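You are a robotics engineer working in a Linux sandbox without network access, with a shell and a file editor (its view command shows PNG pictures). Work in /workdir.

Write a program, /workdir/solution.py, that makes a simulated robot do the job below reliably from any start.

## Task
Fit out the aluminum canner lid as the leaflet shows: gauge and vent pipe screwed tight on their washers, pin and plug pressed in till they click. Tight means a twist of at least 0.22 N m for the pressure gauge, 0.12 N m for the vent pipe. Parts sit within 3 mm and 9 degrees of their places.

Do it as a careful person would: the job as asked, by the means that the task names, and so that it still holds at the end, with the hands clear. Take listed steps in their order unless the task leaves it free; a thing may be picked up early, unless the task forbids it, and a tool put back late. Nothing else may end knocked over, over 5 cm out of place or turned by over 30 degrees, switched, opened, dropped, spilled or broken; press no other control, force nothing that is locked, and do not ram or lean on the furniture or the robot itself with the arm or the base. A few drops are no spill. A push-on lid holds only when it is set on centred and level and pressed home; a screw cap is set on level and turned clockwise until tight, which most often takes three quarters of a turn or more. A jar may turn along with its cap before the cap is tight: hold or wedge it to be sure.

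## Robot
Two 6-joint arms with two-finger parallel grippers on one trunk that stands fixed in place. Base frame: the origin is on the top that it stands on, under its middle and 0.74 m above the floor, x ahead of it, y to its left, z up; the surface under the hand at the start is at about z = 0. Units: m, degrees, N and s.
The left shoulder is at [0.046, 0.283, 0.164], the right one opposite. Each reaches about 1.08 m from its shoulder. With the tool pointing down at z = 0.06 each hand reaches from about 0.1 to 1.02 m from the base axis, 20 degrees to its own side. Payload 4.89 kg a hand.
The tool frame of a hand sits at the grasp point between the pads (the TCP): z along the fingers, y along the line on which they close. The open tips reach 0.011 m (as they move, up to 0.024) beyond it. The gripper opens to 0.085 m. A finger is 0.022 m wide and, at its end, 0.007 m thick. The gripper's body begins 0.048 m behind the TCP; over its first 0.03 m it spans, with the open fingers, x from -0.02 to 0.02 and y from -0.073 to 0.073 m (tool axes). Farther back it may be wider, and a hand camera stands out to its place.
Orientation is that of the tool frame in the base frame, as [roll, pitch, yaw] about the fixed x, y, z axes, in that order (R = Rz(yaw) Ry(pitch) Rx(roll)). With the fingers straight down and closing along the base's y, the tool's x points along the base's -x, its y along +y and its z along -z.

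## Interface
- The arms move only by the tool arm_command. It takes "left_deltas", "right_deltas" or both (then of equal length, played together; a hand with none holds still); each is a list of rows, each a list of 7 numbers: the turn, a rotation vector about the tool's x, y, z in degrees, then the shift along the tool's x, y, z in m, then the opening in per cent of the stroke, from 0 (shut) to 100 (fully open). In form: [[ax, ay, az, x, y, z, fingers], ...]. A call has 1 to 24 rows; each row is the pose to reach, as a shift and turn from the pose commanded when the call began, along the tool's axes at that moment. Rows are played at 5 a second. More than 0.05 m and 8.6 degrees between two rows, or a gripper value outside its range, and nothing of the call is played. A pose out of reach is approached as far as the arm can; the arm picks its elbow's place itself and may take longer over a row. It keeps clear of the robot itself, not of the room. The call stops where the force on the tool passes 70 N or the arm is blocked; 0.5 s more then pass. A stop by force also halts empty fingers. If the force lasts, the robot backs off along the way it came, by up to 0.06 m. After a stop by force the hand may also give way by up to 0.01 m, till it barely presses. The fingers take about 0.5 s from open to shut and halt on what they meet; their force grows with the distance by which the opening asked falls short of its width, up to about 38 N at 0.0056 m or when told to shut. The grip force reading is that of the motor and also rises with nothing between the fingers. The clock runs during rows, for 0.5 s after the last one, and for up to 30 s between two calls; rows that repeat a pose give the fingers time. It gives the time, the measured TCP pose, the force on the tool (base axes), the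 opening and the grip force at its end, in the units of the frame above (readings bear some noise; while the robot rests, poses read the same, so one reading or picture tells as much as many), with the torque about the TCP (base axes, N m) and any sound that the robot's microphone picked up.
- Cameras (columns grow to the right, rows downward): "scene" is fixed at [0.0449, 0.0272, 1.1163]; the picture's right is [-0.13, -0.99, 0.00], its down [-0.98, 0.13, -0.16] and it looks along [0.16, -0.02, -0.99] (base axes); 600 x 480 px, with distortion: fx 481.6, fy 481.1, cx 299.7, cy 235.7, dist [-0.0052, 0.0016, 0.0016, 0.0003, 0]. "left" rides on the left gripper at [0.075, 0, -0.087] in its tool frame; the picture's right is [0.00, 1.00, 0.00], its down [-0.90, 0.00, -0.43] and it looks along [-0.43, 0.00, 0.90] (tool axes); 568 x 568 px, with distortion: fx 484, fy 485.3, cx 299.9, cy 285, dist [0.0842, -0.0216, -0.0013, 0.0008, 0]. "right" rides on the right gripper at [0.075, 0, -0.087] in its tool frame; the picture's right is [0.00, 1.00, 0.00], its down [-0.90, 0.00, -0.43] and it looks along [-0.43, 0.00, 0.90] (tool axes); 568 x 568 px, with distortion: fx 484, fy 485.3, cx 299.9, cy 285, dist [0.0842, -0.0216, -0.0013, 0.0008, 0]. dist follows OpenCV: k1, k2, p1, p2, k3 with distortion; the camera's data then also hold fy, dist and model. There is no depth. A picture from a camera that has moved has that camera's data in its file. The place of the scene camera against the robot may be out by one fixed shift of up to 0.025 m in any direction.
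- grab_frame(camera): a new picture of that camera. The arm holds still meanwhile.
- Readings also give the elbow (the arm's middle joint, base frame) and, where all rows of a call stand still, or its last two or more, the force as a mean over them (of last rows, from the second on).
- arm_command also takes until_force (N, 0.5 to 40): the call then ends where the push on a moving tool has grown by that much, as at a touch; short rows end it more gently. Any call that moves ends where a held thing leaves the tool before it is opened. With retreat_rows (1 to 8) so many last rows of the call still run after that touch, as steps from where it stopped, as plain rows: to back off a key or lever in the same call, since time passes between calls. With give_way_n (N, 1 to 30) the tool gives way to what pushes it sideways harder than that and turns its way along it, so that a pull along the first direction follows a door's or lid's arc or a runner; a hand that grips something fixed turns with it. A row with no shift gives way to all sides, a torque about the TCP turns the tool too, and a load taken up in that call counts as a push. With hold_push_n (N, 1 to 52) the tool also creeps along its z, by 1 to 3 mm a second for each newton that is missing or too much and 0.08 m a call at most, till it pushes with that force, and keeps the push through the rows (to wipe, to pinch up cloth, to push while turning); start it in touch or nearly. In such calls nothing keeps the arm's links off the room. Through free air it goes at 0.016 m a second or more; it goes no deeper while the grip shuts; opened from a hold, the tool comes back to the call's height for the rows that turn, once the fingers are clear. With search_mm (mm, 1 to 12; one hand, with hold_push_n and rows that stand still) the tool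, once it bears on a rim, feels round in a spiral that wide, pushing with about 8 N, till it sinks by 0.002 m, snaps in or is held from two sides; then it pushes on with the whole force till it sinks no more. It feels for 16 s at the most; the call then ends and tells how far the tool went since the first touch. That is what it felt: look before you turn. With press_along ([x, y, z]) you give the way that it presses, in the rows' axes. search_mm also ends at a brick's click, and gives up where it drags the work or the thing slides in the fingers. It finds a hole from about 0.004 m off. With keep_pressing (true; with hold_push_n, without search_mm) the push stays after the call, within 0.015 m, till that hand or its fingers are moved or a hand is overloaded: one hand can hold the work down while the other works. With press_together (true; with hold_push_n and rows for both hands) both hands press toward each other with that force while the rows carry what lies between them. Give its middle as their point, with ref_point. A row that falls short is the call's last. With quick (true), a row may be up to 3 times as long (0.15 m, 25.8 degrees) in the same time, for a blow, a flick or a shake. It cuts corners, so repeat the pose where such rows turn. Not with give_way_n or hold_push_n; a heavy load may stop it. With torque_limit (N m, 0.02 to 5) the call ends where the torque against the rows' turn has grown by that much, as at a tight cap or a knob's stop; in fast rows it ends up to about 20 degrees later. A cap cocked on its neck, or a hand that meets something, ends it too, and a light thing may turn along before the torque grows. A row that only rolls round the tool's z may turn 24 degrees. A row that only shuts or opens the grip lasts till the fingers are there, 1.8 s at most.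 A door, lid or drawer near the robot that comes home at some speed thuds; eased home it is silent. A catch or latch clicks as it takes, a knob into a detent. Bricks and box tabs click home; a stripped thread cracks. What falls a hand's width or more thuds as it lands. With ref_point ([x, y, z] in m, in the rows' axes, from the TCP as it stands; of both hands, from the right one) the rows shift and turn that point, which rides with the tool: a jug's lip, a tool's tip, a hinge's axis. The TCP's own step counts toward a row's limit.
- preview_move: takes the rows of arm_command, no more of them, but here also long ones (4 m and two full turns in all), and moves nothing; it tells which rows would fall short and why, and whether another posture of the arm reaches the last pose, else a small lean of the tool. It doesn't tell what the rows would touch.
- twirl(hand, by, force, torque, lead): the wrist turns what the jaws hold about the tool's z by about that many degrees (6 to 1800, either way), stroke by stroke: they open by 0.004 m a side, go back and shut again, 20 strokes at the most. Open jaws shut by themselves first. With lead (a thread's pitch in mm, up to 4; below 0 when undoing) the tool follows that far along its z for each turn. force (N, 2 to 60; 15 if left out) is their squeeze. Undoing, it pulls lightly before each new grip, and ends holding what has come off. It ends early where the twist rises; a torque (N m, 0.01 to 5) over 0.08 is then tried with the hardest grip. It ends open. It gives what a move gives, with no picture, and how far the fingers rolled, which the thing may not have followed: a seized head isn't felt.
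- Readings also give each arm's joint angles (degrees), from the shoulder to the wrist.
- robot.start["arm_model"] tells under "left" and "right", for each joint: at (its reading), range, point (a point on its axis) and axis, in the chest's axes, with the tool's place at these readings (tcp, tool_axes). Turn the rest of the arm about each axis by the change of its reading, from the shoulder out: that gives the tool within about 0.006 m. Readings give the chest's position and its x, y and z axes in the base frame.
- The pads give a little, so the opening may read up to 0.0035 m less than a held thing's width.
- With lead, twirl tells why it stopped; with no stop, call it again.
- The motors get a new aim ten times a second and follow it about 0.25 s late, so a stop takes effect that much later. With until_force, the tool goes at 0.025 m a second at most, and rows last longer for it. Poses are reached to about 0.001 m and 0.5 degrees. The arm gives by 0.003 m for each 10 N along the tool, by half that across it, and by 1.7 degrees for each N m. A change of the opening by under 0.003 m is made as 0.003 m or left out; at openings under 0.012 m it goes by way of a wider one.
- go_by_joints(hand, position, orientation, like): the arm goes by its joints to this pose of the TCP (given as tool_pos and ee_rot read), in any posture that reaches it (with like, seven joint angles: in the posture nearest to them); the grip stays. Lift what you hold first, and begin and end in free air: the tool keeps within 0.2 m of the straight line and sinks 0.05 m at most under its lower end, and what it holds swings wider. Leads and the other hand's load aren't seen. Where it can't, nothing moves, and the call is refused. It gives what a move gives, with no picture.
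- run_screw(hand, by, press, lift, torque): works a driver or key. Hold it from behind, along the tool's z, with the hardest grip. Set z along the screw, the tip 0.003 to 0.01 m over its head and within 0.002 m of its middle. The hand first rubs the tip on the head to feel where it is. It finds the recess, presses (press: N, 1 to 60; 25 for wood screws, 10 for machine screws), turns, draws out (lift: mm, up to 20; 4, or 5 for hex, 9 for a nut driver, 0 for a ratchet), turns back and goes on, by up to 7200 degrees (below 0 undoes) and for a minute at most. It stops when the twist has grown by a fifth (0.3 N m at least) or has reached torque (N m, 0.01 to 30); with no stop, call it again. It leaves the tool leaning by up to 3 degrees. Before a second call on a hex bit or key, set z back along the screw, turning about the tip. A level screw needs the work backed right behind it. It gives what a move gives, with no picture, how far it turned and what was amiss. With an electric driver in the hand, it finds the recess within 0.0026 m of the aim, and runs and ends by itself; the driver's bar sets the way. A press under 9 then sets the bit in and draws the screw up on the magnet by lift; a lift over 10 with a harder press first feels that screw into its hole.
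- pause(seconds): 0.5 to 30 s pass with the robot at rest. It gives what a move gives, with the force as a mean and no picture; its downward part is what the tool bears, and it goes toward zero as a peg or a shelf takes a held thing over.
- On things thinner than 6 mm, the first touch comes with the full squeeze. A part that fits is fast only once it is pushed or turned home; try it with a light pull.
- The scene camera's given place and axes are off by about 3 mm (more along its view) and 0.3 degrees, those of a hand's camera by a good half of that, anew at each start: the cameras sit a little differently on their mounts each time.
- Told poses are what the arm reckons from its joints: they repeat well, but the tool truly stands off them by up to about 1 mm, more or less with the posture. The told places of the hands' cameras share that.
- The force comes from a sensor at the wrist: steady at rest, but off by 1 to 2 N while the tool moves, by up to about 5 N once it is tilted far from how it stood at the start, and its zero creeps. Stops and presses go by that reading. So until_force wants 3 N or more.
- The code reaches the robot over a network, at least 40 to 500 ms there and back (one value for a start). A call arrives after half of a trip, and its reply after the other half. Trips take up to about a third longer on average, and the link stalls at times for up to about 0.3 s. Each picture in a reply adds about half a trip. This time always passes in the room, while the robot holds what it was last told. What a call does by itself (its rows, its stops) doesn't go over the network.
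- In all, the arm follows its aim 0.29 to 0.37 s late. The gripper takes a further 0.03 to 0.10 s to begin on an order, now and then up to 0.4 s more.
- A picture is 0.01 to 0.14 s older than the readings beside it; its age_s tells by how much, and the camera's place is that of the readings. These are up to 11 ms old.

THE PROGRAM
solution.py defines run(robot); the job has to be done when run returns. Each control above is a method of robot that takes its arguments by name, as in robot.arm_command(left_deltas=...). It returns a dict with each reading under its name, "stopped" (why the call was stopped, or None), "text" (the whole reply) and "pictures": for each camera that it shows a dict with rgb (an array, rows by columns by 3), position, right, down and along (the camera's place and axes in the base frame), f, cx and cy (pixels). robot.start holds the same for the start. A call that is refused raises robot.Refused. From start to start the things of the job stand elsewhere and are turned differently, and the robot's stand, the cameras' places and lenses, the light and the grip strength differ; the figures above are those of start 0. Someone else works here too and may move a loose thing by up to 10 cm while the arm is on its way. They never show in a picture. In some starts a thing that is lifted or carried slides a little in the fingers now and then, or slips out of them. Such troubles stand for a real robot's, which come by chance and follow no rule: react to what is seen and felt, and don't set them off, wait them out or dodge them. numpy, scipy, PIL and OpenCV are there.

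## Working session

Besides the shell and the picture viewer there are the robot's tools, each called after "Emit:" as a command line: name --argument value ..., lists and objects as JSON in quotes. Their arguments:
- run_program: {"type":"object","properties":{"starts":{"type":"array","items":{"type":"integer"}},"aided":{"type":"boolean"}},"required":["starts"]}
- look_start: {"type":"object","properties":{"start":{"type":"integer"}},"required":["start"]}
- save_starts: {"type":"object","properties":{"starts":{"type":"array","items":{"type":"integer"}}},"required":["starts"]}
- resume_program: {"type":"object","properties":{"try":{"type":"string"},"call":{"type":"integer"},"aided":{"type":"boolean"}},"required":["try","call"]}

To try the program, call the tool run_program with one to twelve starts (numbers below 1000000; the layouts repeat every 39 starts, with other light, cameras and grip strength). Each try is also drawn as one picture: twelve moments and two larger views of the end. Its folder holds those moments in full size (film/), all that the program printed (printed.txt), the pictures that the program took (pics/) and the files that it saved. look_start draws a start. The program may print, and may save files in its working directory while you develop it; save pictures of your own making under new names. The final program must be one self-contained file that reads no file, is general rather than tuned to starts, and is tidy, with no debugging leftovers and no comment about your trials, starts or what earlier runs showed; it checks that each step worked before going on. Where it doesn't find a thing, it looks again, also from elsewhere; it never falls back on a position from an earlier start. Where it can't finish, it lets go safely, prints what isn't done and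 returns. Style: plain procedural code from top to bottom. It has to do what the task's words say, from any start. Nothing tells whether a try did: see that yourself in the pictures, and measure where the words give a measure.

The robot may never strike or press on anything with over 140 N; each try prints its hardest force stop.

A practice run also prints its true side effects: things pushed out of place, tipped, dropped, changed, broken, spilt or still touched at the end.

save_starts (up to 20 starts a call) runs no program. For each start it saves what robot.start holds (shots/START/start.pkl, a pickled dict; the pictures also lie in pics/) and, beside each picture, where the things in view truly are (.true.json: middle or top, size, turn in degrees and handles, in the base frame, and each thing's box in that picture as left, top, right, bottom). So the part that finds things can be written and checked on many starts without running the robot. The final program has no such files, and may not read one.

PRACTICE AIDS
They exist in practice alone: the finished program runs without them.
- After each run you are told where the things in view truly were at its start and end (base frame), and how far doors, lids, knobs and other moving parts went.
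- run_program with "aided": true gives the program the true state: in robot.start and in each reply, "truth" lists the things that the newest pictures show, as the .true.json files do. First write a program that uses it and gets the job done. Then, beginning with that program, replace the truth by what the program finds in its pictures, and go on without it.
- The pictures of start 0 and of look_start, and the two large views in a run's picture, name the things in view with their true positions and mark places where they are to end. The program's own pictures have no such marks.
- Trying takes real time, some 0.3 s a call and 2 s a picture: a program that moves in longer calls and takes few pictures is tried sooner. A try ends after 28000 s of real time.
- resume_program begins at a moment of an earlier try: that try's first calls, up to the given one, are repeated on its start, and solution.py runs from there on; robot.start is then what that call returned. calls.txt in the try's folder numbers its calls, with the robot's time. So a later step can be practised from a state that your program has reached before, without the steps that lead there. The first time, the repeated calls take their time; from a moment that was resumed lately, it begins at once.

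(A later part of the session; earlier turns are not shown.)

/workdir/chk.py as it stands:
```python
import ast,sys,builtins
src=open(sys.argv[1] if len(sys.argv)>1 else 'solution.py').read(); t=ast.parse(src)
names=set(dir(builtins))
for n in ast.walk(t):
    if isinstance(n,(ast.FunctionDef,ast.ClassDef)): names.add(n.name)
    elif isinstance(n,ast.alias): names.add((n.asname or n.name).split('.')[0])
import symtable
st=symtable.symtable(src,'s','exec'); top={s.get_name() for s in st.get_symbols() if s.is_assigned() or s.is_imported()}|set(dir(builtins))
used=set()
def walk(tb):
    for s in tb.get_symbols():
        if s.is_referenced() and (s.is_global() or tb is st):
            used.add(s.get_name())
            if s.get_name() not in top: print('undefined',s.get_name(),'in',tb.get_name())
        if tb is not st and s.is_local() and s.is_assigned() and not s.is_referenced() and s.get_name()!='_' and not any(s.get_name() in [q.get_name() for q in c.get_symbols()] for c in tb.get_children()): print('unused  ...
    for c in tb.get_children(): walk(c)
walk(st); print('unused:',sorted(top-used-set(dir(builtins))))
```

```bash
cd /workdir && cat src/l_seat.py src/m_run.py; cat x0.py; cat mk.sh
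```

```text
# ---------------------------------------------------------------- seating the parts

# For each part: its hole, the part that it goes on, and in mm the height of its seat, how deep it goes
# from a first touch, and how far above the seat it may stop and still count as gone in.
SEATS = {"plug": ("plug", None, 30, 9, 7.5), "pin": ("pin", None, 30.5, 13, 10.5),
         "blue washer": ("vent", None, 30, 2, 0), "red washer": ("gauge", None, 30, 2, 0),
         "vent": ("vent", "blue washer", 33, 11, 6.5), "gauge": ("gauge", "red washer", 33, 11, 6.5),
         "regulator": ("vent", "vent", 49, 22, 7), "ring 1": ("vent", "regulator", 53, 43, 7), "ring 2": ("vent", "regulator", 63, 33, 7)}
TWISTS = {"vent": 0.22, "gauge": 0.4}
THREAD_PITCH, FEWEST_DEGREES = 1.0, 540


def seat_of(name):
    """A part's pose on the lid, in the lid's axes."""
    hole, _, height = SEATS[name][:3]
    return np.array([*LID_HOLES[hole][:2], height]) * MM, np.eye(3)


def seat_goals(name):
    """The poses in which a part may be set on. The gauge takes just over three turns, and is to end facing the vent."""
    position, axes = compose(cell["lid"], seat_of(name))
    return [(position, axes @ turn("z", yaw)) for yaw in ([2] if name == "gauge" else YAWS)]


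def find_lid():
    """Measures anew where the lid is, from one side after the other."""
    views, hands = [], [cell["holder"]] if cell["held"] else HANDS
    for distance in (0.38, 0.45, 0.42, 0.5):
        views.append(look_at(cell["lid"][0] + LID_TOP * UP, views[-1:], distance, hands))
        pose, marks = see_lid(views[-1], cell["lid"][0], 0.22)
        print('  find_lid',list(marks),pose and (pose[0]-cell['lid'][0])*1e3) #D
        if pose:
            return set_lid(pose)
    raise Setback("the lid is not to be found")


def offset_seen(view, name):
    """How far off its known place a view shows a fitted part, or None."""
    score, seen = see_seated([view], name, cell["things"][name])
    print('  seen',name,round(score,2),(seen[0] - cell["things"][name][0])*1e3); dbg(view,'seated '+name,seen) #D
    return seen[0] - cell["things"][name][0] if score > 0.35 else None


def aim_at_seat(name):
    """The tool pose that seats the held part, after a last look at the seat."""
    hand, hold, (_, under, _, depth, _) = cell["holder"], invert(cell["in hand"]), SEATS[name]
    for _ in range(3):
        ease, goal = best_setting(name, hand, hold, width_of(hand), seat_goals(name))
        if ease == -np.inf:
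            raise Setback(f"the {name} cannot be set in place with this grip")
        mark = np.r_[goal[0][:2], {"vent": 0.04, "regulator": 0.09}.get(under, 0.0295)]
        view = peek(shifted(compose(goal, hold), max(depth - 11, 0) * MM * UP), mark)
        if under in ("vent", "regulator"):
            offset = offset_seen(view, under)
        else:
            hole = hole_near(view, mark, 0.004)
            offset = None if hole is None or under and offset_seen(view, under) is None else hole - mark
        print('  offset',offset if offset is None else offset*1e3) #D
        # A ring darkens the view of the regulator's knob, which then only tells that it is there.
        if offset is not None and under == "regulator" and norm(offset) < 0.006:
            return compose(goal, hold)
        if offset is not None and norm(offset) < 0.003:
            set_lid(shifted(cell["lid"], offset))
            return compose(shifted(goal, offset), hold)
        find_lid()
    if under and under != "vent":
        del cell["fitted"][under]
    raise Setback(f"the seat of the {name} is not to be seen")


def press_in(name, tool, depth, slack):
    """Presses the pin or the plug in till it clicks: as it is held, and then, if need be, with the shut finger tips."""
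    hand = cell["holder"]
    push_down(hand, insert(tool, depth, slack, push=12), 45)
    glide(hand, (pose_of(hand)[0], tool[1]))
    let_go(hand)
    if not cell["clicked"]:
        top = place(cell["things"][name], points_of(name)[:, 2].max() * UP)
        tools = [(np.r_[seat_goals(name)[0][0][:2], top[2] + tip_reach(0) + 0.012], tool_axes(yaw)) for yaw in YAWS]
        tool = tools[ease_of(hand, tools, 0, support(top)).argmax()]
        cell["opening"][hand] = 0
        travel(hand, tool)
        free = force_on(hand)[2]
        approach(hand, shifted(tool, -0.022 * UP))
        push_down(hand, free, 58)
        settle(hand, shifted(tool, 0.03 * UP), 0.01)
    if not cell["clicked"]:
        raise Setback(f"the {name} does not click")


def lay_washer(name, tool):
    """Lets a washer go just above its recess, with the tips clear of the rim, and looks that it lies in it."""
    hand = cell["holder"]
    travel(hand, shifted(tool, 0.025 * UP))
    settle(hand, shifted(tool, 0.012 * UP))
    glide(hand, shifted(tool, 0.0038 * UP), 0.002)
    rep(hand,'  over'); trh() #D
    let_go(hand)
    cell["things"][name] = compose(cell["lid"], seat_of(name))
    offset = offset_seen(snap(hand), name)
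    if offset is None or norm(offset) > 0.002:
        raise Setback(f"the {name} does not lie in its recess")


def twist_on(hand):
    return float(cell["now"][hand + "_ft_torque"][2])


def twirl_vent(hand):
    """Turns the vent pipe with the robot's own strokes; whether it got tight, and after how many degrees."""
    turned = 0
    for _ in range(3):
        reply = call("twirl", hand=hand, by=750, lead=THREAD_PITCH, force=20, torque=TWISTS["vent"])
        cell["aim"][hand], cell["opening"][hand] = pose_of(hand), width_of(hand)
        turned += reply.get("fingers rolled", 0)
        rep(hand,'  twirl'); tr('vent pipe') #D
        if "torque asked for" in (reply["stopped"] or ""):
            return True, turned
    return False, turned


def turn_gauge(hand):
    """Like twirl_vent, but by half turns, since the dial needs a wider opening between strokes than twirl makes."""
    free, turned = twist_on(hand), 0
    for _ in range(12):
        start, roll = cell["aim"][hand], -joints_of(hand)[5] * mirror(hand)[1]
        if roll > 60:
            grip(hand, 0.072)
            play(hand, [rolled(start, -angle) for angle in (*range(18, 181, 18), 180)])
            grip(hand, cell["grip width"] - SQUEEZE)
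            check_grip()
            start, roll = cell["aim"][hand], roll - 180
        angles = np.linspace(0, 150 - roll, int((150 - roll) / (7.6 if turned < 800 else 3.8)) + 2)[1:]
        reply = play(hand, [rolled(start, angle) for angle in angles], torque_limit=0.12)
        turned += -joints_of(hand)[5] * mirror(hand)[1] - roll
        rep(hand,f'  stroke {turned:.0f}') #D
        for step in range(10 if reply["stopped"] else 0):
            play(hand, [rolled(cell["aim"][hand], 2)] * 2)
            print('    tighten',round(twist_on(hand)-free,2)) #D
            if twist_on(hand) - free > TWISTS["gauge"] - 0.01 * step:
                return True, turned
    return False, turned


def screw_in(name, tool):
    """Grips the part anew over the middle of its hole and screws it tight. One that has not caught is lifted out again."""
    hand, turned = cell["holder"], 0
    grip(hand, cell["grip width"] + 0.01)
    settle(hand, (np.r_[tool[0][:2], cell["aim"][hand][0][2]], tool[1]))
    grip(hand, cell["grip width"] - SQUEEZE)
    for _ in range(2):
        tight, degrees = (twirl_vent if name == "vent" else turn_gauge)(hand)
        turned += degrees
        if tight and turned > FEWEST_DEGREES:
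            return let_go(hand)
        grip(hand, cell["grip width"] - SQUEEZE)
        if approach(hand, shifted(cell["aim"][hand], 0.016 * UP)) < 0.003:
            raise Setback(f"the {name} has not caught its thread")
    let_go(hand)
    raise Impasse(f"the {name} is stuck in its thread")


def fit(name):
    """Brings one part to its place."""
    fetch(name)
    tool, (depth, slack) = aim_at_seat(name), np.array(SEATS[name][3:]) * MM
    if name in ("plug", "pin"):
        press_in(name, tool, depth, slack)
    elif "washer" in name:
        lay_washer(name, tool)
    elif name in SCREWING_GRIPS:
        insert(tool, depth, slack)
        screw_in(name, tool)
    else:
        insert(tool, depth, slack)
        let_go(cell["holder"])
    cell["fitted"][name] = seat_of(name)
    set_lid(cell["lid"])
    snap(cell['holder']); terr(name,cell['things'][name],'SEATED '+name) #D


# ---------------------------------------------------------------- the job

MOST_SETBACKS = 6


def begin(robot):
    cell.update({"robot": robot, "now": robot.start, "lid": None, "things": {}, "fitted": {}, "holes": [], "false": [],
                 "held": None, "holder": None, "clicked": False, "ready": False})
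    for key, value in (("opening", STROKE), ("mount", (CAMERA_PLACE, CAMERA_AXES)), ("blocked", [])):
        cell[key] = {hand: copy.copy(value) for hand in HANDS}
    cell["aim"] = {hand: pose_of(hand) for hand in HANDS}
    read_arms(robot.start)


def get_ready():
    """Raises the hands, looks round, measures both hand cameras against the lid and notes where everything is."""
    for hand in HANDS if cell["lid"] is None else ():
        position, axes = pose_of(hand)
        glide(hand, (np.r_[position[0] - 0.03, position[1], max(position[2] + 0.03, 0.36)], axes), 0.04)
    views = survey_views(SURVEYS[0])
    cell["tint"] = {hand: table_tint([view for view in views if view["hand"] == hand] or views) for hand in HANDS}
    note_furniture(views)
    if cell["lid"] is None or "leaflet" not in cell["things"]:
        views += survey_views(SURVEYS[1])
        note_furniture(views)
    if cell["lid"] is None:
        raise Setback("the lid is not to be seen")
    for hand in HANDS[::-1]:
        calibrate(hand)
    take_stock(views)
    cell["ready"] = True
    print({k:np.round(middle(k)*1e3).astype(int).tolist() for k in cell['things']}) #D


def free_hands():
    """After a setback, a part that is still held is put aside."""
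    if still_held():
        put_aside()
    cell["held"], cell["clicked"] = None, False


def check_lid():
    """A last look at the fitted lid; a regulator that is gone is to be fitted again, with its rings."""
    views = []
    for _ in range(3):
        views.append(look_at(middle("regulator"), views, 0.25, without=["regulator", "ring 1", "ring 2", "vent"]))
        offset = offset_seen(views[-1], "regulator")
        if offset is not None and norm(offset) < 0.006:
            return
        find_lid()
    for name in PARTS[-3:]:
        del cell["fitted"][name]
    raise Setback("the regulator is not on the vent pipe")


def to_do():
    return [name for name in PARTS if name not in cell["fitted"]]


def run(robot):
    robot=dev_start(robot) #D
    begin(robot)
    dev_state() #D
    setbacks = dict.fromkeys(PARTS, 0)
    while to_do() and setbacks[to_do()[0]] < MOST_SETBACKS:
        name = to_do()[0]
        dev_step(name) #D
        try:
            free_hands()
            if not cell["ready"]:
                get_ready()
                dev_step(name) #D
            fit(name)
            if not to_do():
                check_lid()
        except Setback as trouble:
            print(f"Setback with the {name}: {trouble}.")
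            setbacks[name] += MOST_SETBACKS if isinstance(trouble, Impasse) else 1
            if setbacks[name]>=DEV_MOST: setbacks[name]=99 #D
    dev_step('end') #D
    for step in (free_hands, *(functools.partial(park, hand) for hand in HANDS)):
        try:
            step()
        except Setback as trouble:
            print(f"Setback in clearing the hands: {trouble}.")
    print(f"Not done: {', '.join(to_do())}." if to_do() else "The lid is fitted out.")
def TR(n): return cell['robot'].truth[n]
_DBG=open('dbg.txt','w')
def _f(x):
    if isinstance(x,np.ndarray): return '['+' '.join(f'{v:.1f}' for v in x.ravel())+']'
    return str(x)
def print(*a):
    _DBG.write(' '.join(_f(x) for x in a)+'\n'); _DBG.flush()
def rep(h,tag=''):
    n=cell['now']; print(tag,'|#%d'%cell['robot'].n,'p',np.array(n[h+'_tool_pos'])*1e3,'F',np.array(n[h+'_ft_force']),'Tz',n[h+'_ft_torque'][2],'w',round(n[h+'_grip_width']*1e3,1),(n['stopped'] or '').split(':')[-1][:45],{k:v for k,v in n.items() if k not in('stopped','text','time','truth','pictures','chest position','chest axes') and not k.startswith(('left_','right_','stopped')) and 'joints allow' not in k and k!='stops so far'} or '')
def tr(*names):
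    for t in cell['robot'].last_truth:
        if t['name'] in names: print('     TRUE',t['name'],np.array(t['centre'])*1e3,'yaw',t['yaw'],'tilt',t['tilt'],np.array(t['foot_top_z'])*1e3)
def site(n,z): return place(cell['lid'],[LID_HOLES[n][0]*MM,LID_HOLES[n][1]*MM,z])
def dbg(view,kind,pose,size=240):
    c=place(pose,middle_of(kind)); half=max(0.03,1.6*span_of(kind)); pitch=half/(size//2)
    im=overhead(view,view['rgb'],c,half,pitch)[...,::-1].clip(0,255).astype(np.uint8).copy()
    for (m,a,b),col in zip(regions(window(view,kind,c,half,pitch),kind,pose,len(im)),[(0,255,0),(255,0,255)]):
        im[(a>0)&(cv2.erode(a,np.ones((3,3)))==0)&((np.indices(a.shape).sum(0)//3)%2==0)]=col
    cv2.imwrite(f"d{cell['robot'].n:03d}_{kind.split()[0]}.png",im)
import time as _time
DEV_MOST=3
def dev_start(robot):
    global _T0
    _T0=_time.time(); np.set_printoptions(precision=1); return _Rec(robot)
def dev_state():
    if 'STATE' in globals():
        import base64; cell.update(_pk.loads(base64.b64decode(STATE))); cell['n0']=N0; snap('left')
def dev_step(name):
    h=cell.get('holder') or 'right'; play(h,[cell['aim'][h]])
    n=cell['robot'].n+cell.get('n0',0)
    _pk.dump({k:v for k,v in cell.items() if k not in('robot','now','last view')},open(f"state_{n}.pkl",'wb'))
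    print('=====',name,'#',n,'t',round(cell['now']['time']),'wall',round(_time.time()-_T0),'cpu',round(_time.process_time()))
NM={'pin':'lock pin','plug':'safety plug','vent':'vent pipe','gauge':'pressure gauge','regulator':'weight regulator','ring 1':'weight ring','ring 2':'weight ring','red washer':'red washer','blue washer':'blue washer'}

def near_truth(n,p):
    c=[t for t in cell['robot'].last_truth if t['name']==NM[n]]
    return min(c,key=lambda t:norm(np.array(t['centre'])-p)) if c else None
def terr(n,pose,tag=''):
    t=near_truth(n,middle(n,pose))
    if t: print('    ',tag,'true-belief',(np.array(t['centre'])-middle(n,pose))*1e3,'tilt',t['tilt'],round(angle_between(pose[1][:,2],UP)),'yaw',t['yaw'],round(heading(pose[1][:,0])))
def trh(tag=''):
    n=cell['held']; tool=pose_of(cell['holder']); pose=compose(tool,cell['in hand'])
    t=near_truth(n,middle(n,pose))
    if t: print('     inhand',tag,'(tool)',(np.array(t['centre'])-middle(n,pose))@tool[1]*1e3,'tilt',t['tilt'],round(angle_between(pose[1][:,2],UP)),'z',np.array(t['foot_top_z'])*1e3)
#!/bin/bash
# mk.sh script [rundir call]
cd /workdir; cat src/*.py devkit.py x0.py > solution.py
if [ -n "$2" ]; then echo "STATE='$(base64 -w0 $2/state_$3.pkl)'; N0=$3" >> solution.py; fi
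cat $1 >> solution.py
```

```bash
cd /workdir && cat src/b_kin.py src/c_clear.py src/d_move.py
```

```text
# ---------------------------------------------------------------- the arms

UPPER_ARM, FOREARM, ARM_OFFSET, WRIST, HAND_LENGTH = 0.425, 0.392, 0.134, 0.100, 0.242
CAMERA_PLACE = np.array([0.075, 0.0, -0.0875])
CAMERA_AXES = np.array([[0.0, -0.9027, -0.4303], [1.0, 0.0, 0.0], [0.0, -0.4303, 0.9027]])
STROKE = 0.085


def read_arms(start):
    """Takes each arm's shoulder axis and joint ranges from the robot's own model."""
    cell["base"], cell["range"] = {}, {}
    for hand in HANDS:
        model = start["arm_model"][hand]
        cell["base"][hand] = np.array(start["chest position"]) + model["point"][0]
        cell["range"][hand] = np.delete(np.array(model["range"]), 2, axis=0)


def mirror(hand):
    """The right arm is the left one's mirror image."""
    return np.array([1.0, 1.0 if hand == "left" else -1.0, 1.0])


def forward(hand, joints):
    """For rows of six joint angles: the TCP, the tool's axes and the points that the links run through."""
    q = np.radians(np.atleast_2d(joints)).T[..., None]
    ahead = np.cos(q[0]) * [1, 0, 0] - np.sin(q[0]) * [0, 1, 0]
    aside = np.cross(UP, ahead)
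    pitch = q[1] + q[2] - q[3]
    elbow = UPPER_ARM * (np.sin(q[1]) * ahead + np.cos(q[1]) * UP)
    wrist = elbow + FOREARM * (np.sin(q[1] + q[2]) * ahead + np.cos(q[1] + q[2]) * UP)
    link = np.cos(pitch) * ahead - np.sin(pitch) * UP
    z = np.sin(q[4]) * np.cross(aside, link) - np.cos(q[4]) * aside
    x = -np.cos(q[5]) * link + np.sin(q[5]) * np.cross(z, link)
    knee = wrist - ARM_OFFSET * aside
    last = knee + WRIST * link
    points = [0 * ahead - 0.14 * UP, 0 * ahead, -0.145 * aside, elbow - 0.145 * aside, elbow, wrist, knee, last,
              last + 0.12 * z, last + HAND_LENGTH * z]
    flip = mirror(hand)
    points = np.stack(points, axis=1) * flip + cell["base"][hand]
    axes = np.stack([x, np.cross(z, x), z], axis=2) * flip[:, None] * flip
    return points[:, -1], axes, points[:, :-1]


def inverse(hand, positions, axes):
    """Joint angles with the elbow up for rows of poses; NaN where a pose is out of reach."""
    flip = mirror(hand)
    axes = np.reshape(axes, (-1, 3, 3)) * flip[:, None] * flip
    x, z = axes[:, :, 0], axes[:, :, 2]
    last = (np.reshape(positions, (-1, 3)) - cell["base"][hand]) * flip - HAND_LENGTH * z
    with np.errstate(invalid="ignore"):
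        pan = -np.arctan2(last[:, 1], last[:, 0]) - np.arcsin(ARM_OFFSET / np.hypot(last[:, 0], last[:, 1]))
        ahead = np.stack([np.cos(pan), -np.sin(pan), 0 * pan], axis=1)
        pitch = np.arctan2(-np.sum(z * ahead, axis=1), -z[:, 2])
        swing = np.arccos(-np.sum(z * np.cross(UP, ahead), axis=1))
        link = np.cos(pitch)[:, None] * ahead - np.sin(pitch)[:, None] * UP
        wrist = last - WRIST * link
        out, high = np.sum(wrist * ahead, axis=1), wrist[:, 2]
        bend = np.arccos((out ** 2 + high ** 2 - UPPER_ARM ** 2 - FOREARM ** 2) / (2 * UPPER_ARM * FOREARM))
    lift = np.arctan2(out, high) - np.arctan2(FOREARM * np.sin(bend), UPPER_ARM + FOREARM * np.cos(bend))
    roll = np.arctan2(np.sum(x * np.cross(z, link), axis=1), -np.sum(x * link, axis=1))
    joints = np.degrees(np.stack([pan, lift, bend, lift + bend - pitch, swing, roll], axis=1))
    joints[:, 0] = wrap(joints[:, 0])
    return joints


# ---------------------------------------------------------------- clearance

# For each link between two of forward()'s points: its radius, how many balls stand for it, and the shares of that
# way at which the first and the last one sit, since the upper arm and the forearm reach past their joints.
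LINKS = [(0.071, 5, 0, 1), (0.068, 4, 0, 1), (0.056, 10, -0.09, 1), (0.068, 4, 0, 1), (0.046, 10, 0, 1.1),
         (0.056, 4, 0, 1), (0.054, 3, 0, 1), (0.043, 4, 0, 1)]
ARM_GAP, SHOULDER_GAP = 0.026, 0.04


def tip_reach(width):
    """How far the finger tips reach beyond the TCP at an opening."""
    return np.sqrt(0.05715 ** 2 - (width / 2 - 0.0054) ** 2) - 0.0328


def hand_balls(width):
    """Balls (x, y, z, radius) that fill the gripper and its camera, in the tool's axes."""
    tip, half = tip_reach(width), width / 2
    balls = [(0, 0, -0.068, 0.022), (0, 0, -0.108, 0.039), (-0.03, 0, -0.105, 0.035), (0.078, 0, -0.092, 0.025),
             (0.045, 0, -0.112, 0.018)]
    for side in (-1, 1):
        balls += [(x, side * (half + 0.0035), tip - back, 0.0035)
                  for x in (-0.0075, 0, 0.0075) for back in (0.0035, 0.011, 0.019, 0.027)]
        balls += [(x, side * (half + out), tip - back, radius)
                  for x in (-0.005, 0.005) for out, back, radius in ((0.009, 0.041, 0.010), (0.016, 0.056, 0.014))]
        balls += [(0, side * 0.028, -0.068, 0.021), (0, side * 0.052, -0.068, 0.021), (0, side * 0.042, -0.092, 0.022)]
    return np.array(balls)


def arm_balls(hand, joints, width, load=None):
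    """Centres and radii of balls that fill an arm and its load, and the link that each belongs to."""
    tcp, axes, points = forward(hand, joints)
    centres, radii, links = [], [], []
    for i, (radius, count, first, last) in enumerate(LINKS):
        share = np.linspace(first, last, count)[None, :, None]
        centres.append(points[:, i:i + 1] * (1 - share) + points[:, i + 1:i + 2] * share)
        radii += [radius] * count
        links += [i] * count
    own = hand_balls(width) if load is None else np.vstack([hand_balls(width), load])
    centres.append(tcp[:, None] + np.einsum("nij,kj->nki", axes, own[:, :3]))
    return np.concatenate(centres, axis=1), np.r_[radii, own[:, 3]], np.r_[links, [len(LINKS)] * len(own)]


def box(pose, *size):
    return pose, np.array(size) / 2


def cylinder(pose, radius, height):
    return pose, np.array([radius, height / 2])


def distance_to(solid, points):
    """Signed distance from points to a box or a cylinder."""
    (centre, axes), half = solid
    local = (points - centre) @ axes
    if len(half) == 2:
        local = np.stack([np.hypot(local[..., 0], local[..., 1]), local[..., 2]], axis=-1)
    beyond = np.abs(local) - half
    return np.linalg.norm(np.maximum(beyond, 0), axis=-1) + np.minimum(beyond.max(axis=-1), 0)


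def trunk_solids():
    """The robot's foot, its bracket and the mast that leans back from it."""
    upright = np.eye(3)
    return [cylinder((np.array([0, 0, 0.045]), upright), 0.05, 0.09),
            box((np.array([-0.022, 0, 0.095]), upright), 0.19, 0.054, 0.02),
            cylinder((np.array([-0.109, 0, 0.59]), turn("y", -12.2)), 0.02, 1.0)]


def clearance(hand, joints, width, solids, load=None, as_it_stands=False, first_link=2):
    """For rows of joint angles: the gap between the arm and the solids, the robot itself and the table.

    The other arm counts as parked, unless it is to be taken as it stands.
    """
    joints = np.atleast_2d(joints)
    low, high = cell["range"][hand].T
    possible = np.all((joints > low + 1.5) & (joints < high - 1.5), axis=1)
    possible &= (np.abs(joints[:, 2] - 90) < 68) & (np.abs(joints[:, 4] - 90) < 72)
    for posture in cell["blocked"][hand] * (not as_it_stands):
        possible &= np.abs(joints - posture).max(axis=1) > 12
    gaps = np.full(len(joints), -1.0)
    if not possible.any():
        return gaps
    centres, radii, links = arm_balls(hand, joints[possible], width, load)
    bulky = (links > 1) & (radii > 0.015)
    gap = (centres[:, bulky, 2] - radii[bulky]).min(axis=1)
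    moving, padded = links >= first_link, radii + 0.005 * (radii > 0.008)
    for solid in solids + trunk_solids():
        gap = np.minimum(gap, (distance_to(solid, centres[:, moving]) - padded[moving]).min(axis=1))
    other = HANDS[hand == "left"]
    other_centres, other_radii, other_links = arm_balls(other, joints_of(other) if as_it_stands else PARKED, STROKE)
    big = other_radii > 0.012
    pairs = [(links > 1, other_centres[:, big], other_radii[big] + ARM_GAP),
             (links > 5, centres[:, links < 3], radii[links < 3] + SHOULDER_GAP),
             (links > 7, centres[:, links == 4], radii[links == 4])]
    for mine, theirs, their_radii in pairs:
        own = centres[:, mine]
        squared = (own ** 2).sum(2)[:, :, None] + (theirs ** 2).sum(2)[:, None] - 2 * own @ theirs.transpose(0, 2, 1)
        apart = np.sqrt(np.maximum(squared, 0)) - radii[mine][:, None] - their_radii
        gap = np.minimum(gap, apart.min(axis=(1, 2)))
    gaps[possible] = gap
    return gaps


# ---------------------------------------------------------------- moving

PARKED = np.array([-155.0, 0.0, 100.0, 100.0, 90.0, -60.0])
RAISED = np.array([0.0, -15.0, 95.0, 80.0, 90.0, 0.0])


class Setback(Exception):
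    """A step did not go as meant; the caller looks again and retries."""


class Impasse(Setback):
    """A setback that another try would only make worse."""


def joints_of(hand):
    return np.delete(np.array(cell["now"][hand + "_joint angles"], float), 2)


def width_of(hand):
    return float(cell["now"][hand + "_grip_width"])


def force_on(hand):
    return np.array(cell["now"][hand + "_ft_force"], float)


def pose_of(hand):
    axes = Rotation.from_euler("xyz", cell["now"][hand + "_ee_rot"], degrees=True).as_matrix()
    return np.array(cell["now"][hand + "_tool_pos"], float), axes


def call(control, **arguments):
    """Runs one of the robot's moving controls and keeps its readings."""
    try:
        cell["now"] = getattr(cell["robot"], control)(**arguments)
    except cell["robot"].Refused as refusal:
        raise Setback(f"{control} was refused: {refusal}") from None
    cell["clicked"] |= "snap" in (cell["now"].get("heard") or "")
    return cell["now"]


def play(hand, poses, **options):
    """Sends the TCP through poses, a row each; returns the last reply. Rows count from the pose last aimed at."""
    for first in range(0, len(poses), 24):
        rows, aim = [], invert(cell["aim"][hand])
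        for pose in poses[first:first + 24]:
            shift, axes = compose(aim, pose)
            row = np.r_[Rotation.from_matrix(axes).as_rotvec(degrees=True), shift, cell["opening"][hand] / STROKE * 100]
            rows.append(row.tolist())
        reply = call("arm_command", **{hand + "_deltas": rows}, **options)
        short = reply["stopped"] or "out of reach" in reply["text"]
        cell["aim"][hand] = pose_of(hand) if short else pose
        if short:
            break
    return reply


def between(start, end, shares):
    """Poses on the straight way from one pose to another."""
    swing = Rotation.from_matrix(start[1].T @ end[1]).as_rotvec()
    return [(start[0] + s * (end[0] - start[0]), start[1] @ Rotation.from_rotvec(s * swing).as_matrix()) for s in shares]


def glide(hand, pose, step=0.015, **options):
    """Moves the TCP in a straight line, by one step a row."""
    here = cell["aim"][hand]
    count = int(max(norm(pose[0] - here[0]) / step, swing_between(here, pose) / 6)) + 1
    return play(hand, between(here, pose, np.arange(1, count + 1) / count), **options)


def learn_aim(hand):
    """Corrects the pose that the robot is thought to aim at by where the tool stands in free air."""
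    aim, here = cell["aim"][hand], pose_of(hand)
    far = norm(aim[0] - here[0]) > 1.5 * MM or swing_between(aim, here) > 0.7
    cell["aim"][hand] = between(aim, here, [0.95 if far else 0.6])[0]


def settle(hand, pose, step=0.015):
    """Glides to a pose in free air."""
    glide(hand, pose, step)
    learn_aim(hand)


def grip(hand, opening):
    """Asks the fingers for an opening and returns the width that they reach."""
    cell["opening"][hand] = float(np.clip(opening, 0, STROKE))
    play(hand, [cell["aim"][hand]] * 2)
    return width_of(hand)


def route(hand, goal):
    """Joint angles to pass on a free way to the goal: as low as is safe, or else by way of other postures."""
    start, width, load = joints_of(hand), width_of(hand), load_balls(hand)
    solids, ends = known_solids(), forward(hand, [start, goal])
    clutter = box((np.array([0.4, 0, 0]), np.eye(3)), 1.4, 2.0, 2 * clutter_height())
    berth = [(pose, half + 0.04) for pose, half in leaflet_solids()]
    # Each set of solids is kept at a distance that grows, by its slope, from what the ends of the way allow.
    rules = [(things, link, clearance(hand, [start, goal], width, things, load, True, link), slope)
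             for things, link, slope in ((berth, 2, 0.3), ([clutter], 3, 0.5), (solids, 2, 0.1))]

    def free(a, b):
        joints = np.linspace(a, b, int(np.abs(a - b).max() / 2) + 4)
        away = np.linalg.norm(forward(hand, joints)[0][:, None] - ends[0], axis=2)
        return all(np.all(clearance(hand, joints, width, things, load, True, link)
                          >= np.minimum(0.012, (gaps - 1.5 * MM + slope * away).min(axis=1)))
                   for things, link, gaps, slope in rules)

    def lifted(end, height, outward):
        position = np.r_[ends[0][end, :2], max(height, ends[0][end, 2])]
        return inverse(hand, position + outward * direction(heading(position - cell["base"][hand])), ends[1][end])[0]

    if free(start, goal):
        return [goal]
    lifts = (0.09, 0), (0.12, 0), (0.16, 0), (0.16, 0.08), (0.21, 0), (0.28, 0.12), (0.28, 0), (0.36, 0)
    outs, ins = ([q for q in (lifted(end, *lift) for lift in lifts) if np.isfinite(q).all()] for end in (0, 1))
    outs = [start] + [q for q in outs if np.abs(q - start).max() > 0.5 and free(start, q)]
    ins = [goal] + [q for q in ins if np.abs(q - goal).max() > 0.5 and free(q, goal)]
    for i, j in sorted(itertools.product(range(len(outs)), range(len(ins))), key=sum)[1:]:
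        if free(outs[i], ins[j]):
            return [outs[i], ins[j], goal]
    # Ways grow from both ends toward raised postures, more and more at random, till two of them can be joined.
    chance, trees = np.random.default_rng(0), ([[q] for q in outs], [[q] for q in ins])
    for attempt in range(900):
        side, spread = attempt % 2, min(attempt / 60, 1.5)
        way = trees[side][-1 if attempt < 2 else chance.integers(len(trees[side]))]
        stop = np.r_[way[-1][0], RAISED[1:5], way[-1][5]] + chance.normal(size=6) * [25, 15, 15, 20, 15, 50] * spread
        stop = stop if attempt < 60 else way[-1] + (stop - way[-1]) * chance.uniform(size=6)
        if free(way[-1], stop):
            trees[side].append(way + [stop])
            other = min(trees[1 - side], key=lambda other: norm(other[-1] - RAISED) + norm(other[-1] - stop))
            if free(stop, other[-1]):
                return (way + [stop] + other[::-1])[::1 - 2 * side] + [goal]
    cell["blocked"][hand].append(goal)
    raise Setback(f"no free way for the {hand} arm")


def travel_to_joints(hand, goal):
    """Follows a free route in rows that start and end gently."""
    corners = [joints_of(hand)] + route(hand, goal)
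    joints = np.vstack([np.linspace(a, b, 60) for a, b in zip(corners, corners[1:])])
    tcp, axes, _ = forward(hand, joints)
    swing = np.degrees(Rotation.from_matrix(axes[:-1].transpose(0, 2, 1) @ axes[1:]).magnitude())
    rows = np.max([np.linalg.norm(np.diff(tcp, axis=0), axis=1) / 0.04, swing / 7.5,
                   np.abs(np.diff(joints, axis=0)).max(axis=1) / 8], axis=0)
    if load_balls(hand) is not None:
        rows = rows * 1.4
    rows = np.r_[0, np.cumsum(rows + 1e-9)]
    marks = np.linspace(0, rows[-1], int(rows[-1]) + 2)
    marks = np.r_[marks[1] / 2, marks[1:-1], marks[-1] - marks[1] / 2, marks[-1], marks[-1]]
    tcp, axes, _ = forward(hand, np.stack([np.interp(marks, rows, column) for column in joints.T], axis=1))
    reply = play(hand, list(zip(tcp, axes)))
    learn_aim(hand)
    if "left the tool" in (reply["stopped"] or ""):
        check_grip()
        return travel_to_joints(hand, goal)
    if reply["stopped"] or norm(pose_of(hand)[0] - tcp[-1]) > 0.012:
        cell["blocked"][hand].append(goal)
        raise Setback(f"the {hand} arm did not get there: {reply['stopped'] or 'it fell short'}")


def park(hand):
    if np.abs(joints_of(hand) - PARKED).max() > 5:
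        travel_to_joints(hand, PARKED)


def travel(hand, pose):
    """Parks the other arm and brings this one to a pose."""
    park(HANDS[hand == "left"])
    goal = inverse(hand, *pose)[0]
    if not np.isfinite(goal).all():
        raise Setback(f"a pose is out of the {hand} arm's reach")
    travel_to_joints(hand, goal)
```

```bash
cd /workdir && cat src/e_see.py src/f_lid.py; cat t33.py; cat off.py | head -50
```

```text
# ---------------------------------------------------------------- pictures

def snap(hand):
    """A picture from a hand's camera at rest, with what is needed to measure in it."""
    picture = cell["robot"].grab_frame(camera=hand)["pictures"][hand]
    cell["last view"] = make_view(hand, picture)
    return cell["last view"]


def make_view(hand, picture):
    matrix = np.array([[picture["f"], 0, picture["cx"]], [0, picture.get("fy", picture["f"]), picture["cy"]], [0, 0, 1]])
    dist = np.array(picture.get("dist", np.zeros(5)), float)
    rgb = cv2.undistort(np.asarray(picture["rgb"], np.float32), matrix, dist)
    return {"hand": hand, "rgb": rgb, "matrix": matrix, "tool": pose_of(hand), "width": width_of(hand)}


def camera_of(view):
    return compose(view["tool"], cell["mount"][view["hand"]])


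def project(view, points, camera=None):
    """Pixels of points given in the base frame."""
    pixels = place(invert(camera or camera_of(view)), points) @ view["matrix"].T
    return pixels[..., :2] / np.maximum(pixels[..., 2:], 1e-3)


def overhead(view, image, centre, half, pitch):
    """An image of the view as it lies on the level plane through centre: columns along x, rows along y."""
    count = int(round(half / pitch))
    steps = np.arange(-count, count + 1) * pitch
    grid = np.stack([*np.meshgrid(steps, steps), np.zeros((len(steps),) * 2)], axis=2) + centre
    return cv2.remap(image, project(view, grid).astype(np.float32), None, cv2.INTER_LINEAR)


def disc(diameter):
    return cv2.getStructuringElement(cv2.MORPH_ELLIPSE, (int(diameter) | 1,) * 2)


def dark_spots(view, centre, half, pitch=0.4 * MM):
    """Middles and diameters of the round dark holes in a lighter surface that lies level with centre."""
    grey = overhead(view, view["rgb"].max(axis=2), centre, half, pitch)
    size = int(0.017 / pitch) | 1
    around = cv2.morphologyEx(cv2.GaussianBlur(grey, (0, 0), 1), cv2.MORPH_CLOSE, np.ones((size, size)))
    darkness = 1 - grey / (around + 1)
    cores = cv2.morphologyEx(np.uint8((darkness > 0.5) & (around > 70)), cv2.MORPH_OPEN, disc(0.005 / pitch))
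    count, labels, stats, _ = cv2.connectedComponentsWithStats(cores)
    spots = []
    for label in range(1, count):
        left, top, wide, high, _ = stats[label]
        window = np.s_[max(top - 4, 0):top + high + 4, max(left - 4, 0):left + wide + 4]
        core = np.uint8(labels[window] == label)
        depth = np.median(darkness[window][core > 0])
        weight = np.clip((darkness[window] / depth - 0.3) / 0.4, 0, 1) * cv2.dilate(core, disc(5))
        moments = cv2.moments(weight)
        low, up = np.linalg.eigvalsh([[moments["mu20"], moments["mu11"]], [moments["mu11"], moments["mu02"]]])
        if low > 0.6 * up:
            middle = np.array([moments["m10"], moments["m01"]]) / moments["m00"] + [window[1].start, window[0].start]
            spots.append((centre + np.r_[(middle - len(grey) // 2) * pitch, 0], 2 * np.sqrt(moments["m00"] / np.pi) * pitch))
    return spots


# ---------------------------------------------------------------- the lid and the blocks

# The lid's holes, by the part that goes in: x, y, z on the lid, and the diameter.
LID_HOLES = {"pin": (-74, -4, 29.5, 8.5), "plug": (74, -4, 29.5, 12.5), "gauge": (0, 42, 29.5, 10.4), "vent": (0, -48, 29.5, 10.4)}


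def level_pose(x, y, yaw):
    return np.array([x, y, 0.0]), turn("z", yaw)


def align(own, seen):
    """The level pose that brings points of a thing nearest to where they were seen."""
    own, seen = (np.asarray(points)[:, :2] @ [1, 1j] for points in (own, seen))
    swing = np.vdot(own - own.mean(), seen - seen.mean())
    origin = seen.mean() - own.mean() * swing / abs(swing)
    return level_pose(origin.real, origin.imag, np.angle(swing, deg=True))


def match_pattern(pattern, candidates, slack):
    """The pose that puts most points of a pattern on one of their candidates, and those candidates."""
    best, best_score = (None, {}), 0
    for a, b in itertools.combinations(pattern, 2):
        for seen in itertools.product(candidates[a], candidates[b]):
            if abs(norm(seen[0][:2] - seen[1][:2]) - norm(pattern[a][:2] - pattern[b][:2])) > 2 * slack:
                continue
            pose, found, score = align([pattern[a], pattern[b]], seen), {}, 0
            for name, points in candidates.items():
                misses = [norm((point - place(pose, pattern[name]))[:2]) for point in points]
                if misses and min(misses) < slack:
                    found[name], score = points[np.argmin(misses)], score + 1 - 0.5 * min(misses) / slack
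            if score > best_score:
                best, best_score = (align([pattern[name] for name in found], list(found.values())), found), score
    return best


def see_lid(view, near, half):
    """The lid's pose and its marks as a view shows them: three holes at least, where a fitted pin or plug counts double."""
    pattern = {name: np.array(hole[:3]) * MM for name, hole in LID_HOLES.items()}
    spots = dark_spots(view, np.r_[near[:2], 0.0295], half)
    candidates = {name: [point for point, size in spots if abs(size / MM - hole[3]) < 1.2] for name, hole in LID_HOLES.items()}
    heads = {"pin", "plug"} & set(cell["fitted"])
    for name in heads:
        material, size = TELLTALES[name]
        points = blobs(view, material, size * MM, np.r_[near[:2], LID_TOP + 0.008], half)
        fits = [see_seated([view], name, (np.r_[point[:2], LID_TOP], np.eye(3))) for point in points]
        candidates[name] = [pose[0] for score, pose in fits if score > LIKELY]
    pose, found = match_pattern(pattern, candidates, 0.003)
    return (pose, found) if len(found) + len(heads & set(found)) > 2 else (None, {})


def fit_mount(hand, views, lid):
    """Where a camera sits on its hand and where the lid is, from the lid's holes in views all round; None if they disagree."""
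    sights = [(view, LID_HOLES[name][:3], project(view, point)) for view in views
              for name, point in see_lid(view, lid[0], 0.12)[1].items()]

    def mount(x):
        return CAMERA_PLACE + x[:3] * MM, CAMERA_AXES @ Rotation.from_rotvec(x[3:6], degrees=True).as_matrix()

    def errors(x):
        pose = level_pose(x[6] * MM, x[7] * MM, x[8])
        misses = [project(view, place(pose, np.array(hole) * MM), compose(view["tool"], mount(x))) - pixel
                  for view, hole, pixel in sights]
        return np.r_[np.ravel(misses), x[:3] * 0.1, x[3:6]]

    fit = least_squares(errors, np.r_[np.zeros(6), lid[0][:2] / MM, heading(lid[1][:, 0])], loss="soft_l1")
    print('mount',hand,len(sights),fit.x,round(np.sqrt(np.mean(fit.fun[:-6] ** 2)),2)) #D
    if len(sights) < 20 or np.sqrt(np.mean(fit.fun[:-6] ** 2)) > 0.8:
        return None
    return mount(fit.x), level_pose(fit.x[6] * MM, fit.x[7] * MM, fit.x[8])


def calibrate(hand):
    """Rolls the wrist over the lid at two heights to measure the camera's place."""
    views, lid = [], cell["lid"]
    park(HANDS[hand == "left"])
    for height, rolls in ((0.22, (135, 45, -45, -135)), (0.125, (-135, -45, 45, 135))):
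        joints = inverse(hand, lid[0] + height * UP, tool_axes(0))[0]
        for roll in rolls:
            goal = np.r_[joints[:5], roll]
            if clearance(hand, goal, STROKE, known_solids())[0] > 0.005:
                travel_to_joints(hand, goal)
                views.append(snap(hand))
    fit = fit_mount(hand, views, lid)
    if fit is None:
        raise Setback(f"the {hand} camera could not be measured")
    cell["mount"][hand], cell["lid"] = fit
import off,numpy as np,cv2,logs,pickle,glob,sys,re
G=off.load(); globals().update({k:v for k,v in G.items() if not k.startswith('__')})
cases=[]; ims=[]
for d in sorted(glob.glob('runs/033_*')):
    sts=sorted(glob.glob(d+'/state_*'),key=lambda f:int(f.split('_')[-1][:-4]))
    if not sts: continue
    st=pickle.load(open(sts[0],'rb')); cell.update(st); L=logs.load(d); V=[]
    for i,(n,k,r) in enumerate(L):
        if n=='grab_frame': v=make_view(k['camera'],r['pictures'][k['camera']]); v['i']=i; v['truth']=r['truth']; V.append(v)
        else: cell['now']=r
    drops=[i for i,(n,k,r) in enumerate(L) if n=='pause']; names=re.findall(r'DROP (\w+)',open(d+'/dbg.txt').read()); ps=re.findall(r'DROP.*\n  -> (.*)',open(d+'/dbg.txt').read())
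    for i,name,t in zip(drops,names,ps):
        t=eval(t)
        if not t: continue
        vs=[v for v in V if v['i']>i][1:3]
        t=min([u for u in vs[1]['truth'] if u['name']==t['name']] or [t],key=lambda u:norm(np.array(u['centre'])-t['centre']))
        cases.append(dict(run=d[5:],kind=name,truth=t,views=vs,survey=V[-8:],state=st))
        if name=='gauge' or name=='ring' and len([c for c in cases if c['kind']=='ring'])%2:
            for v in vs:
                im=overhead(v,v['rgb'],np.array(t['centre']),0.06,0.06/95)[...,::-1].clip(0,255).astype(np.uint8).copy(); cv2.putText(im,f"{d[14:]} t{t['tilt']}",(3,14),0,0.5,(0,255,0),1); ims.append(im)
pickle.dump(cases,open('dcases.pkl','wb'))
ims=ims[:24]; ims+=[0*ims[0]]*(-len(ims)%8); cv2.imwrite('v/a.png',np.vstack([np.hstack(ims[i:i+8]) for i in range(0,len(ims),8)]))
import glob,sys,pickle,data,os
def load(*parts):
    G={}
    exec(''.join(open(f).read() for f in sorted(glob.glob('/workdir/src/*.py'))),G)
    G['np'].set_printoptions(precision=2,suppress=True,linewidth=190)
    return G
def views(G,d):
    s,F=data.frames(d); cell=G['cell']; G['read_arms'](s)
    cell['mount']={h:(G['CAMERA_PLACE'].copy(),G['CAMERA_AXES'].copy()) for h in G['HANDS']}
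    V=[]
    for f in F:
        cell['now']=f['now']; v=G['make_view'](f['hand'],f['pic']); v['truth']=f['truth']; v['i']=f['i']; v['pic']=f['pic']; v['now']=f['now']; V.append(v)
    return s,V
NAMES={'pin':'lock pin','plug':'safety plug','vent':'vent pipe','gauge':'pressure gauge','regulator':'weight regulator','ring':'weight ring','red washer':'red washer','blue washer':'blue washer'}
def prepare(G,d):
    """views with tint and (right) mount calibrated"""
    s,V=views(G,d); cell=G['cell']; np=G['np']
    cell['tint']={h:G['table_tint']([v for v in V if v['hand']==h and G['camera_of'](v)[0][2]>0.35]) for h in G['HANDS']}
    T=[t for v in V for t in v['truth'] if t['name']=='aluminum lid'][-1]; lid=G['level_pose'](*T['centre'][:2],T['yaw'])
    for h in G['HANDS']:
        cell['mount'][h],l,e=G['fit_mount'](h,[v for v in V if v['hand']==h],lid)
    cell['lid']=l
    return s,V
def overlay(G,view,kind,pose,size=180):
    np=G['np']; cv2=G['cv2']
    c=G['place'](pose,G['middle_of'](kind)); half=1.6*G['span_of'](kind); pitch=half/(size//2)
    im=G['overhead'](view,view['rgb'],c,half,pitch)[...,::-1].clip(0,255).astype(np.uint8).copy()
    s=G['window'](view,kind,c,half,pitch)
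    for (m,a,b),col in zip(G['regions'](s,kind,pose,len(im)),[(0,255,0),(255,0,255)]):
        im[(a>0)&(cv2.erode(a,np.ones((3,3)))==0)&((np.indices(a.shape).sum(0)//3)%2==0)]=col
    return im
def state(G,run,n,upto=None):
    import logs
    d=glob.glob('/workdir/runs/'+run)[0]; L=logs.load(d); cell=G['cell']
    cell.update(pickle.load(open(f'{d}/state_{n}.pkl','rb'))); cell['now']=[r for k,_,r in L[:(upto or n)+1] if k!='grab_frame'][-1]
    i=max(i for i in range((upto or n)+1) if L[i][0]=='grab_frame'); h=L[i][1]['camera']; now=cell['now']
    cell['now']=[r for k,_,r in L[:i] if k!='grab_frame'][-1]; cell['last view']=G['make_view'](h,L[i][2]['pictures'][h]); cell['now']=now
    return L
def truth(L,name,upto=None):
    return [t for _,_,r in L[:upto] for t in r.get('truth') or [] if t['name']==name]
```

```bash
cd /workdir && cp src/g_fit.py old/g_fit_edge.py && cp old/src_033/*.py src/ && sed -i 's/^DEV_MOST=3/DEV_MOST=5/' x0.py && ./mk.sh x1.py && python chk.py 2>&1 | tail -5; cat devkit.py; cat sum.sh; wc -c x1.py
```

```text
unused local b dbg
undefined STATE in dev_state
undefined N0 in dev_state
undefined _T0 in dev_step
unused: ['TR', '_tm', 'run', 'site']

import pickle as _pk, time as _tm
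class _Rec:
    def __init__(s,r): s._r=r; s.start=r.start; s.Refused=r.Refused; s._f=open('log.pkl','wb'); _pk.dump(('start',{},r.start),s._f); s.n=0; s.truth={}; s._t(r.start)
    def _t(s,r):
        s.last_truth=r.get('truth') or []
        for t in s.last_truth: s.truth[t['name']]=t
    def __getattr__(s,n):
        f=getattr(s._r,n)
        def g(**k):
            r=f(**k); _pk.dump((n,k,r),s._f); s._f.flush(); s._t(r); s.n+=1
            return r
        return g
np.set_printoptions(precision=4,suppress=True,linewidth=170)
#!/bin/bash
for d in runs/$1_*; do echo "## ${d#runs/} $(grep -E 'SEATED gauge' $d/dbg.txt | sed 's/.*tilt/tilt/') $(grep -c 'fitted out' $d/dbg.txt)"; grep -E "Setback|Skipped|Not done" $d/dbg.txt | cut -c1-150; done; python3 stops.py $1 | cut -c1-190
0 x1.py
```

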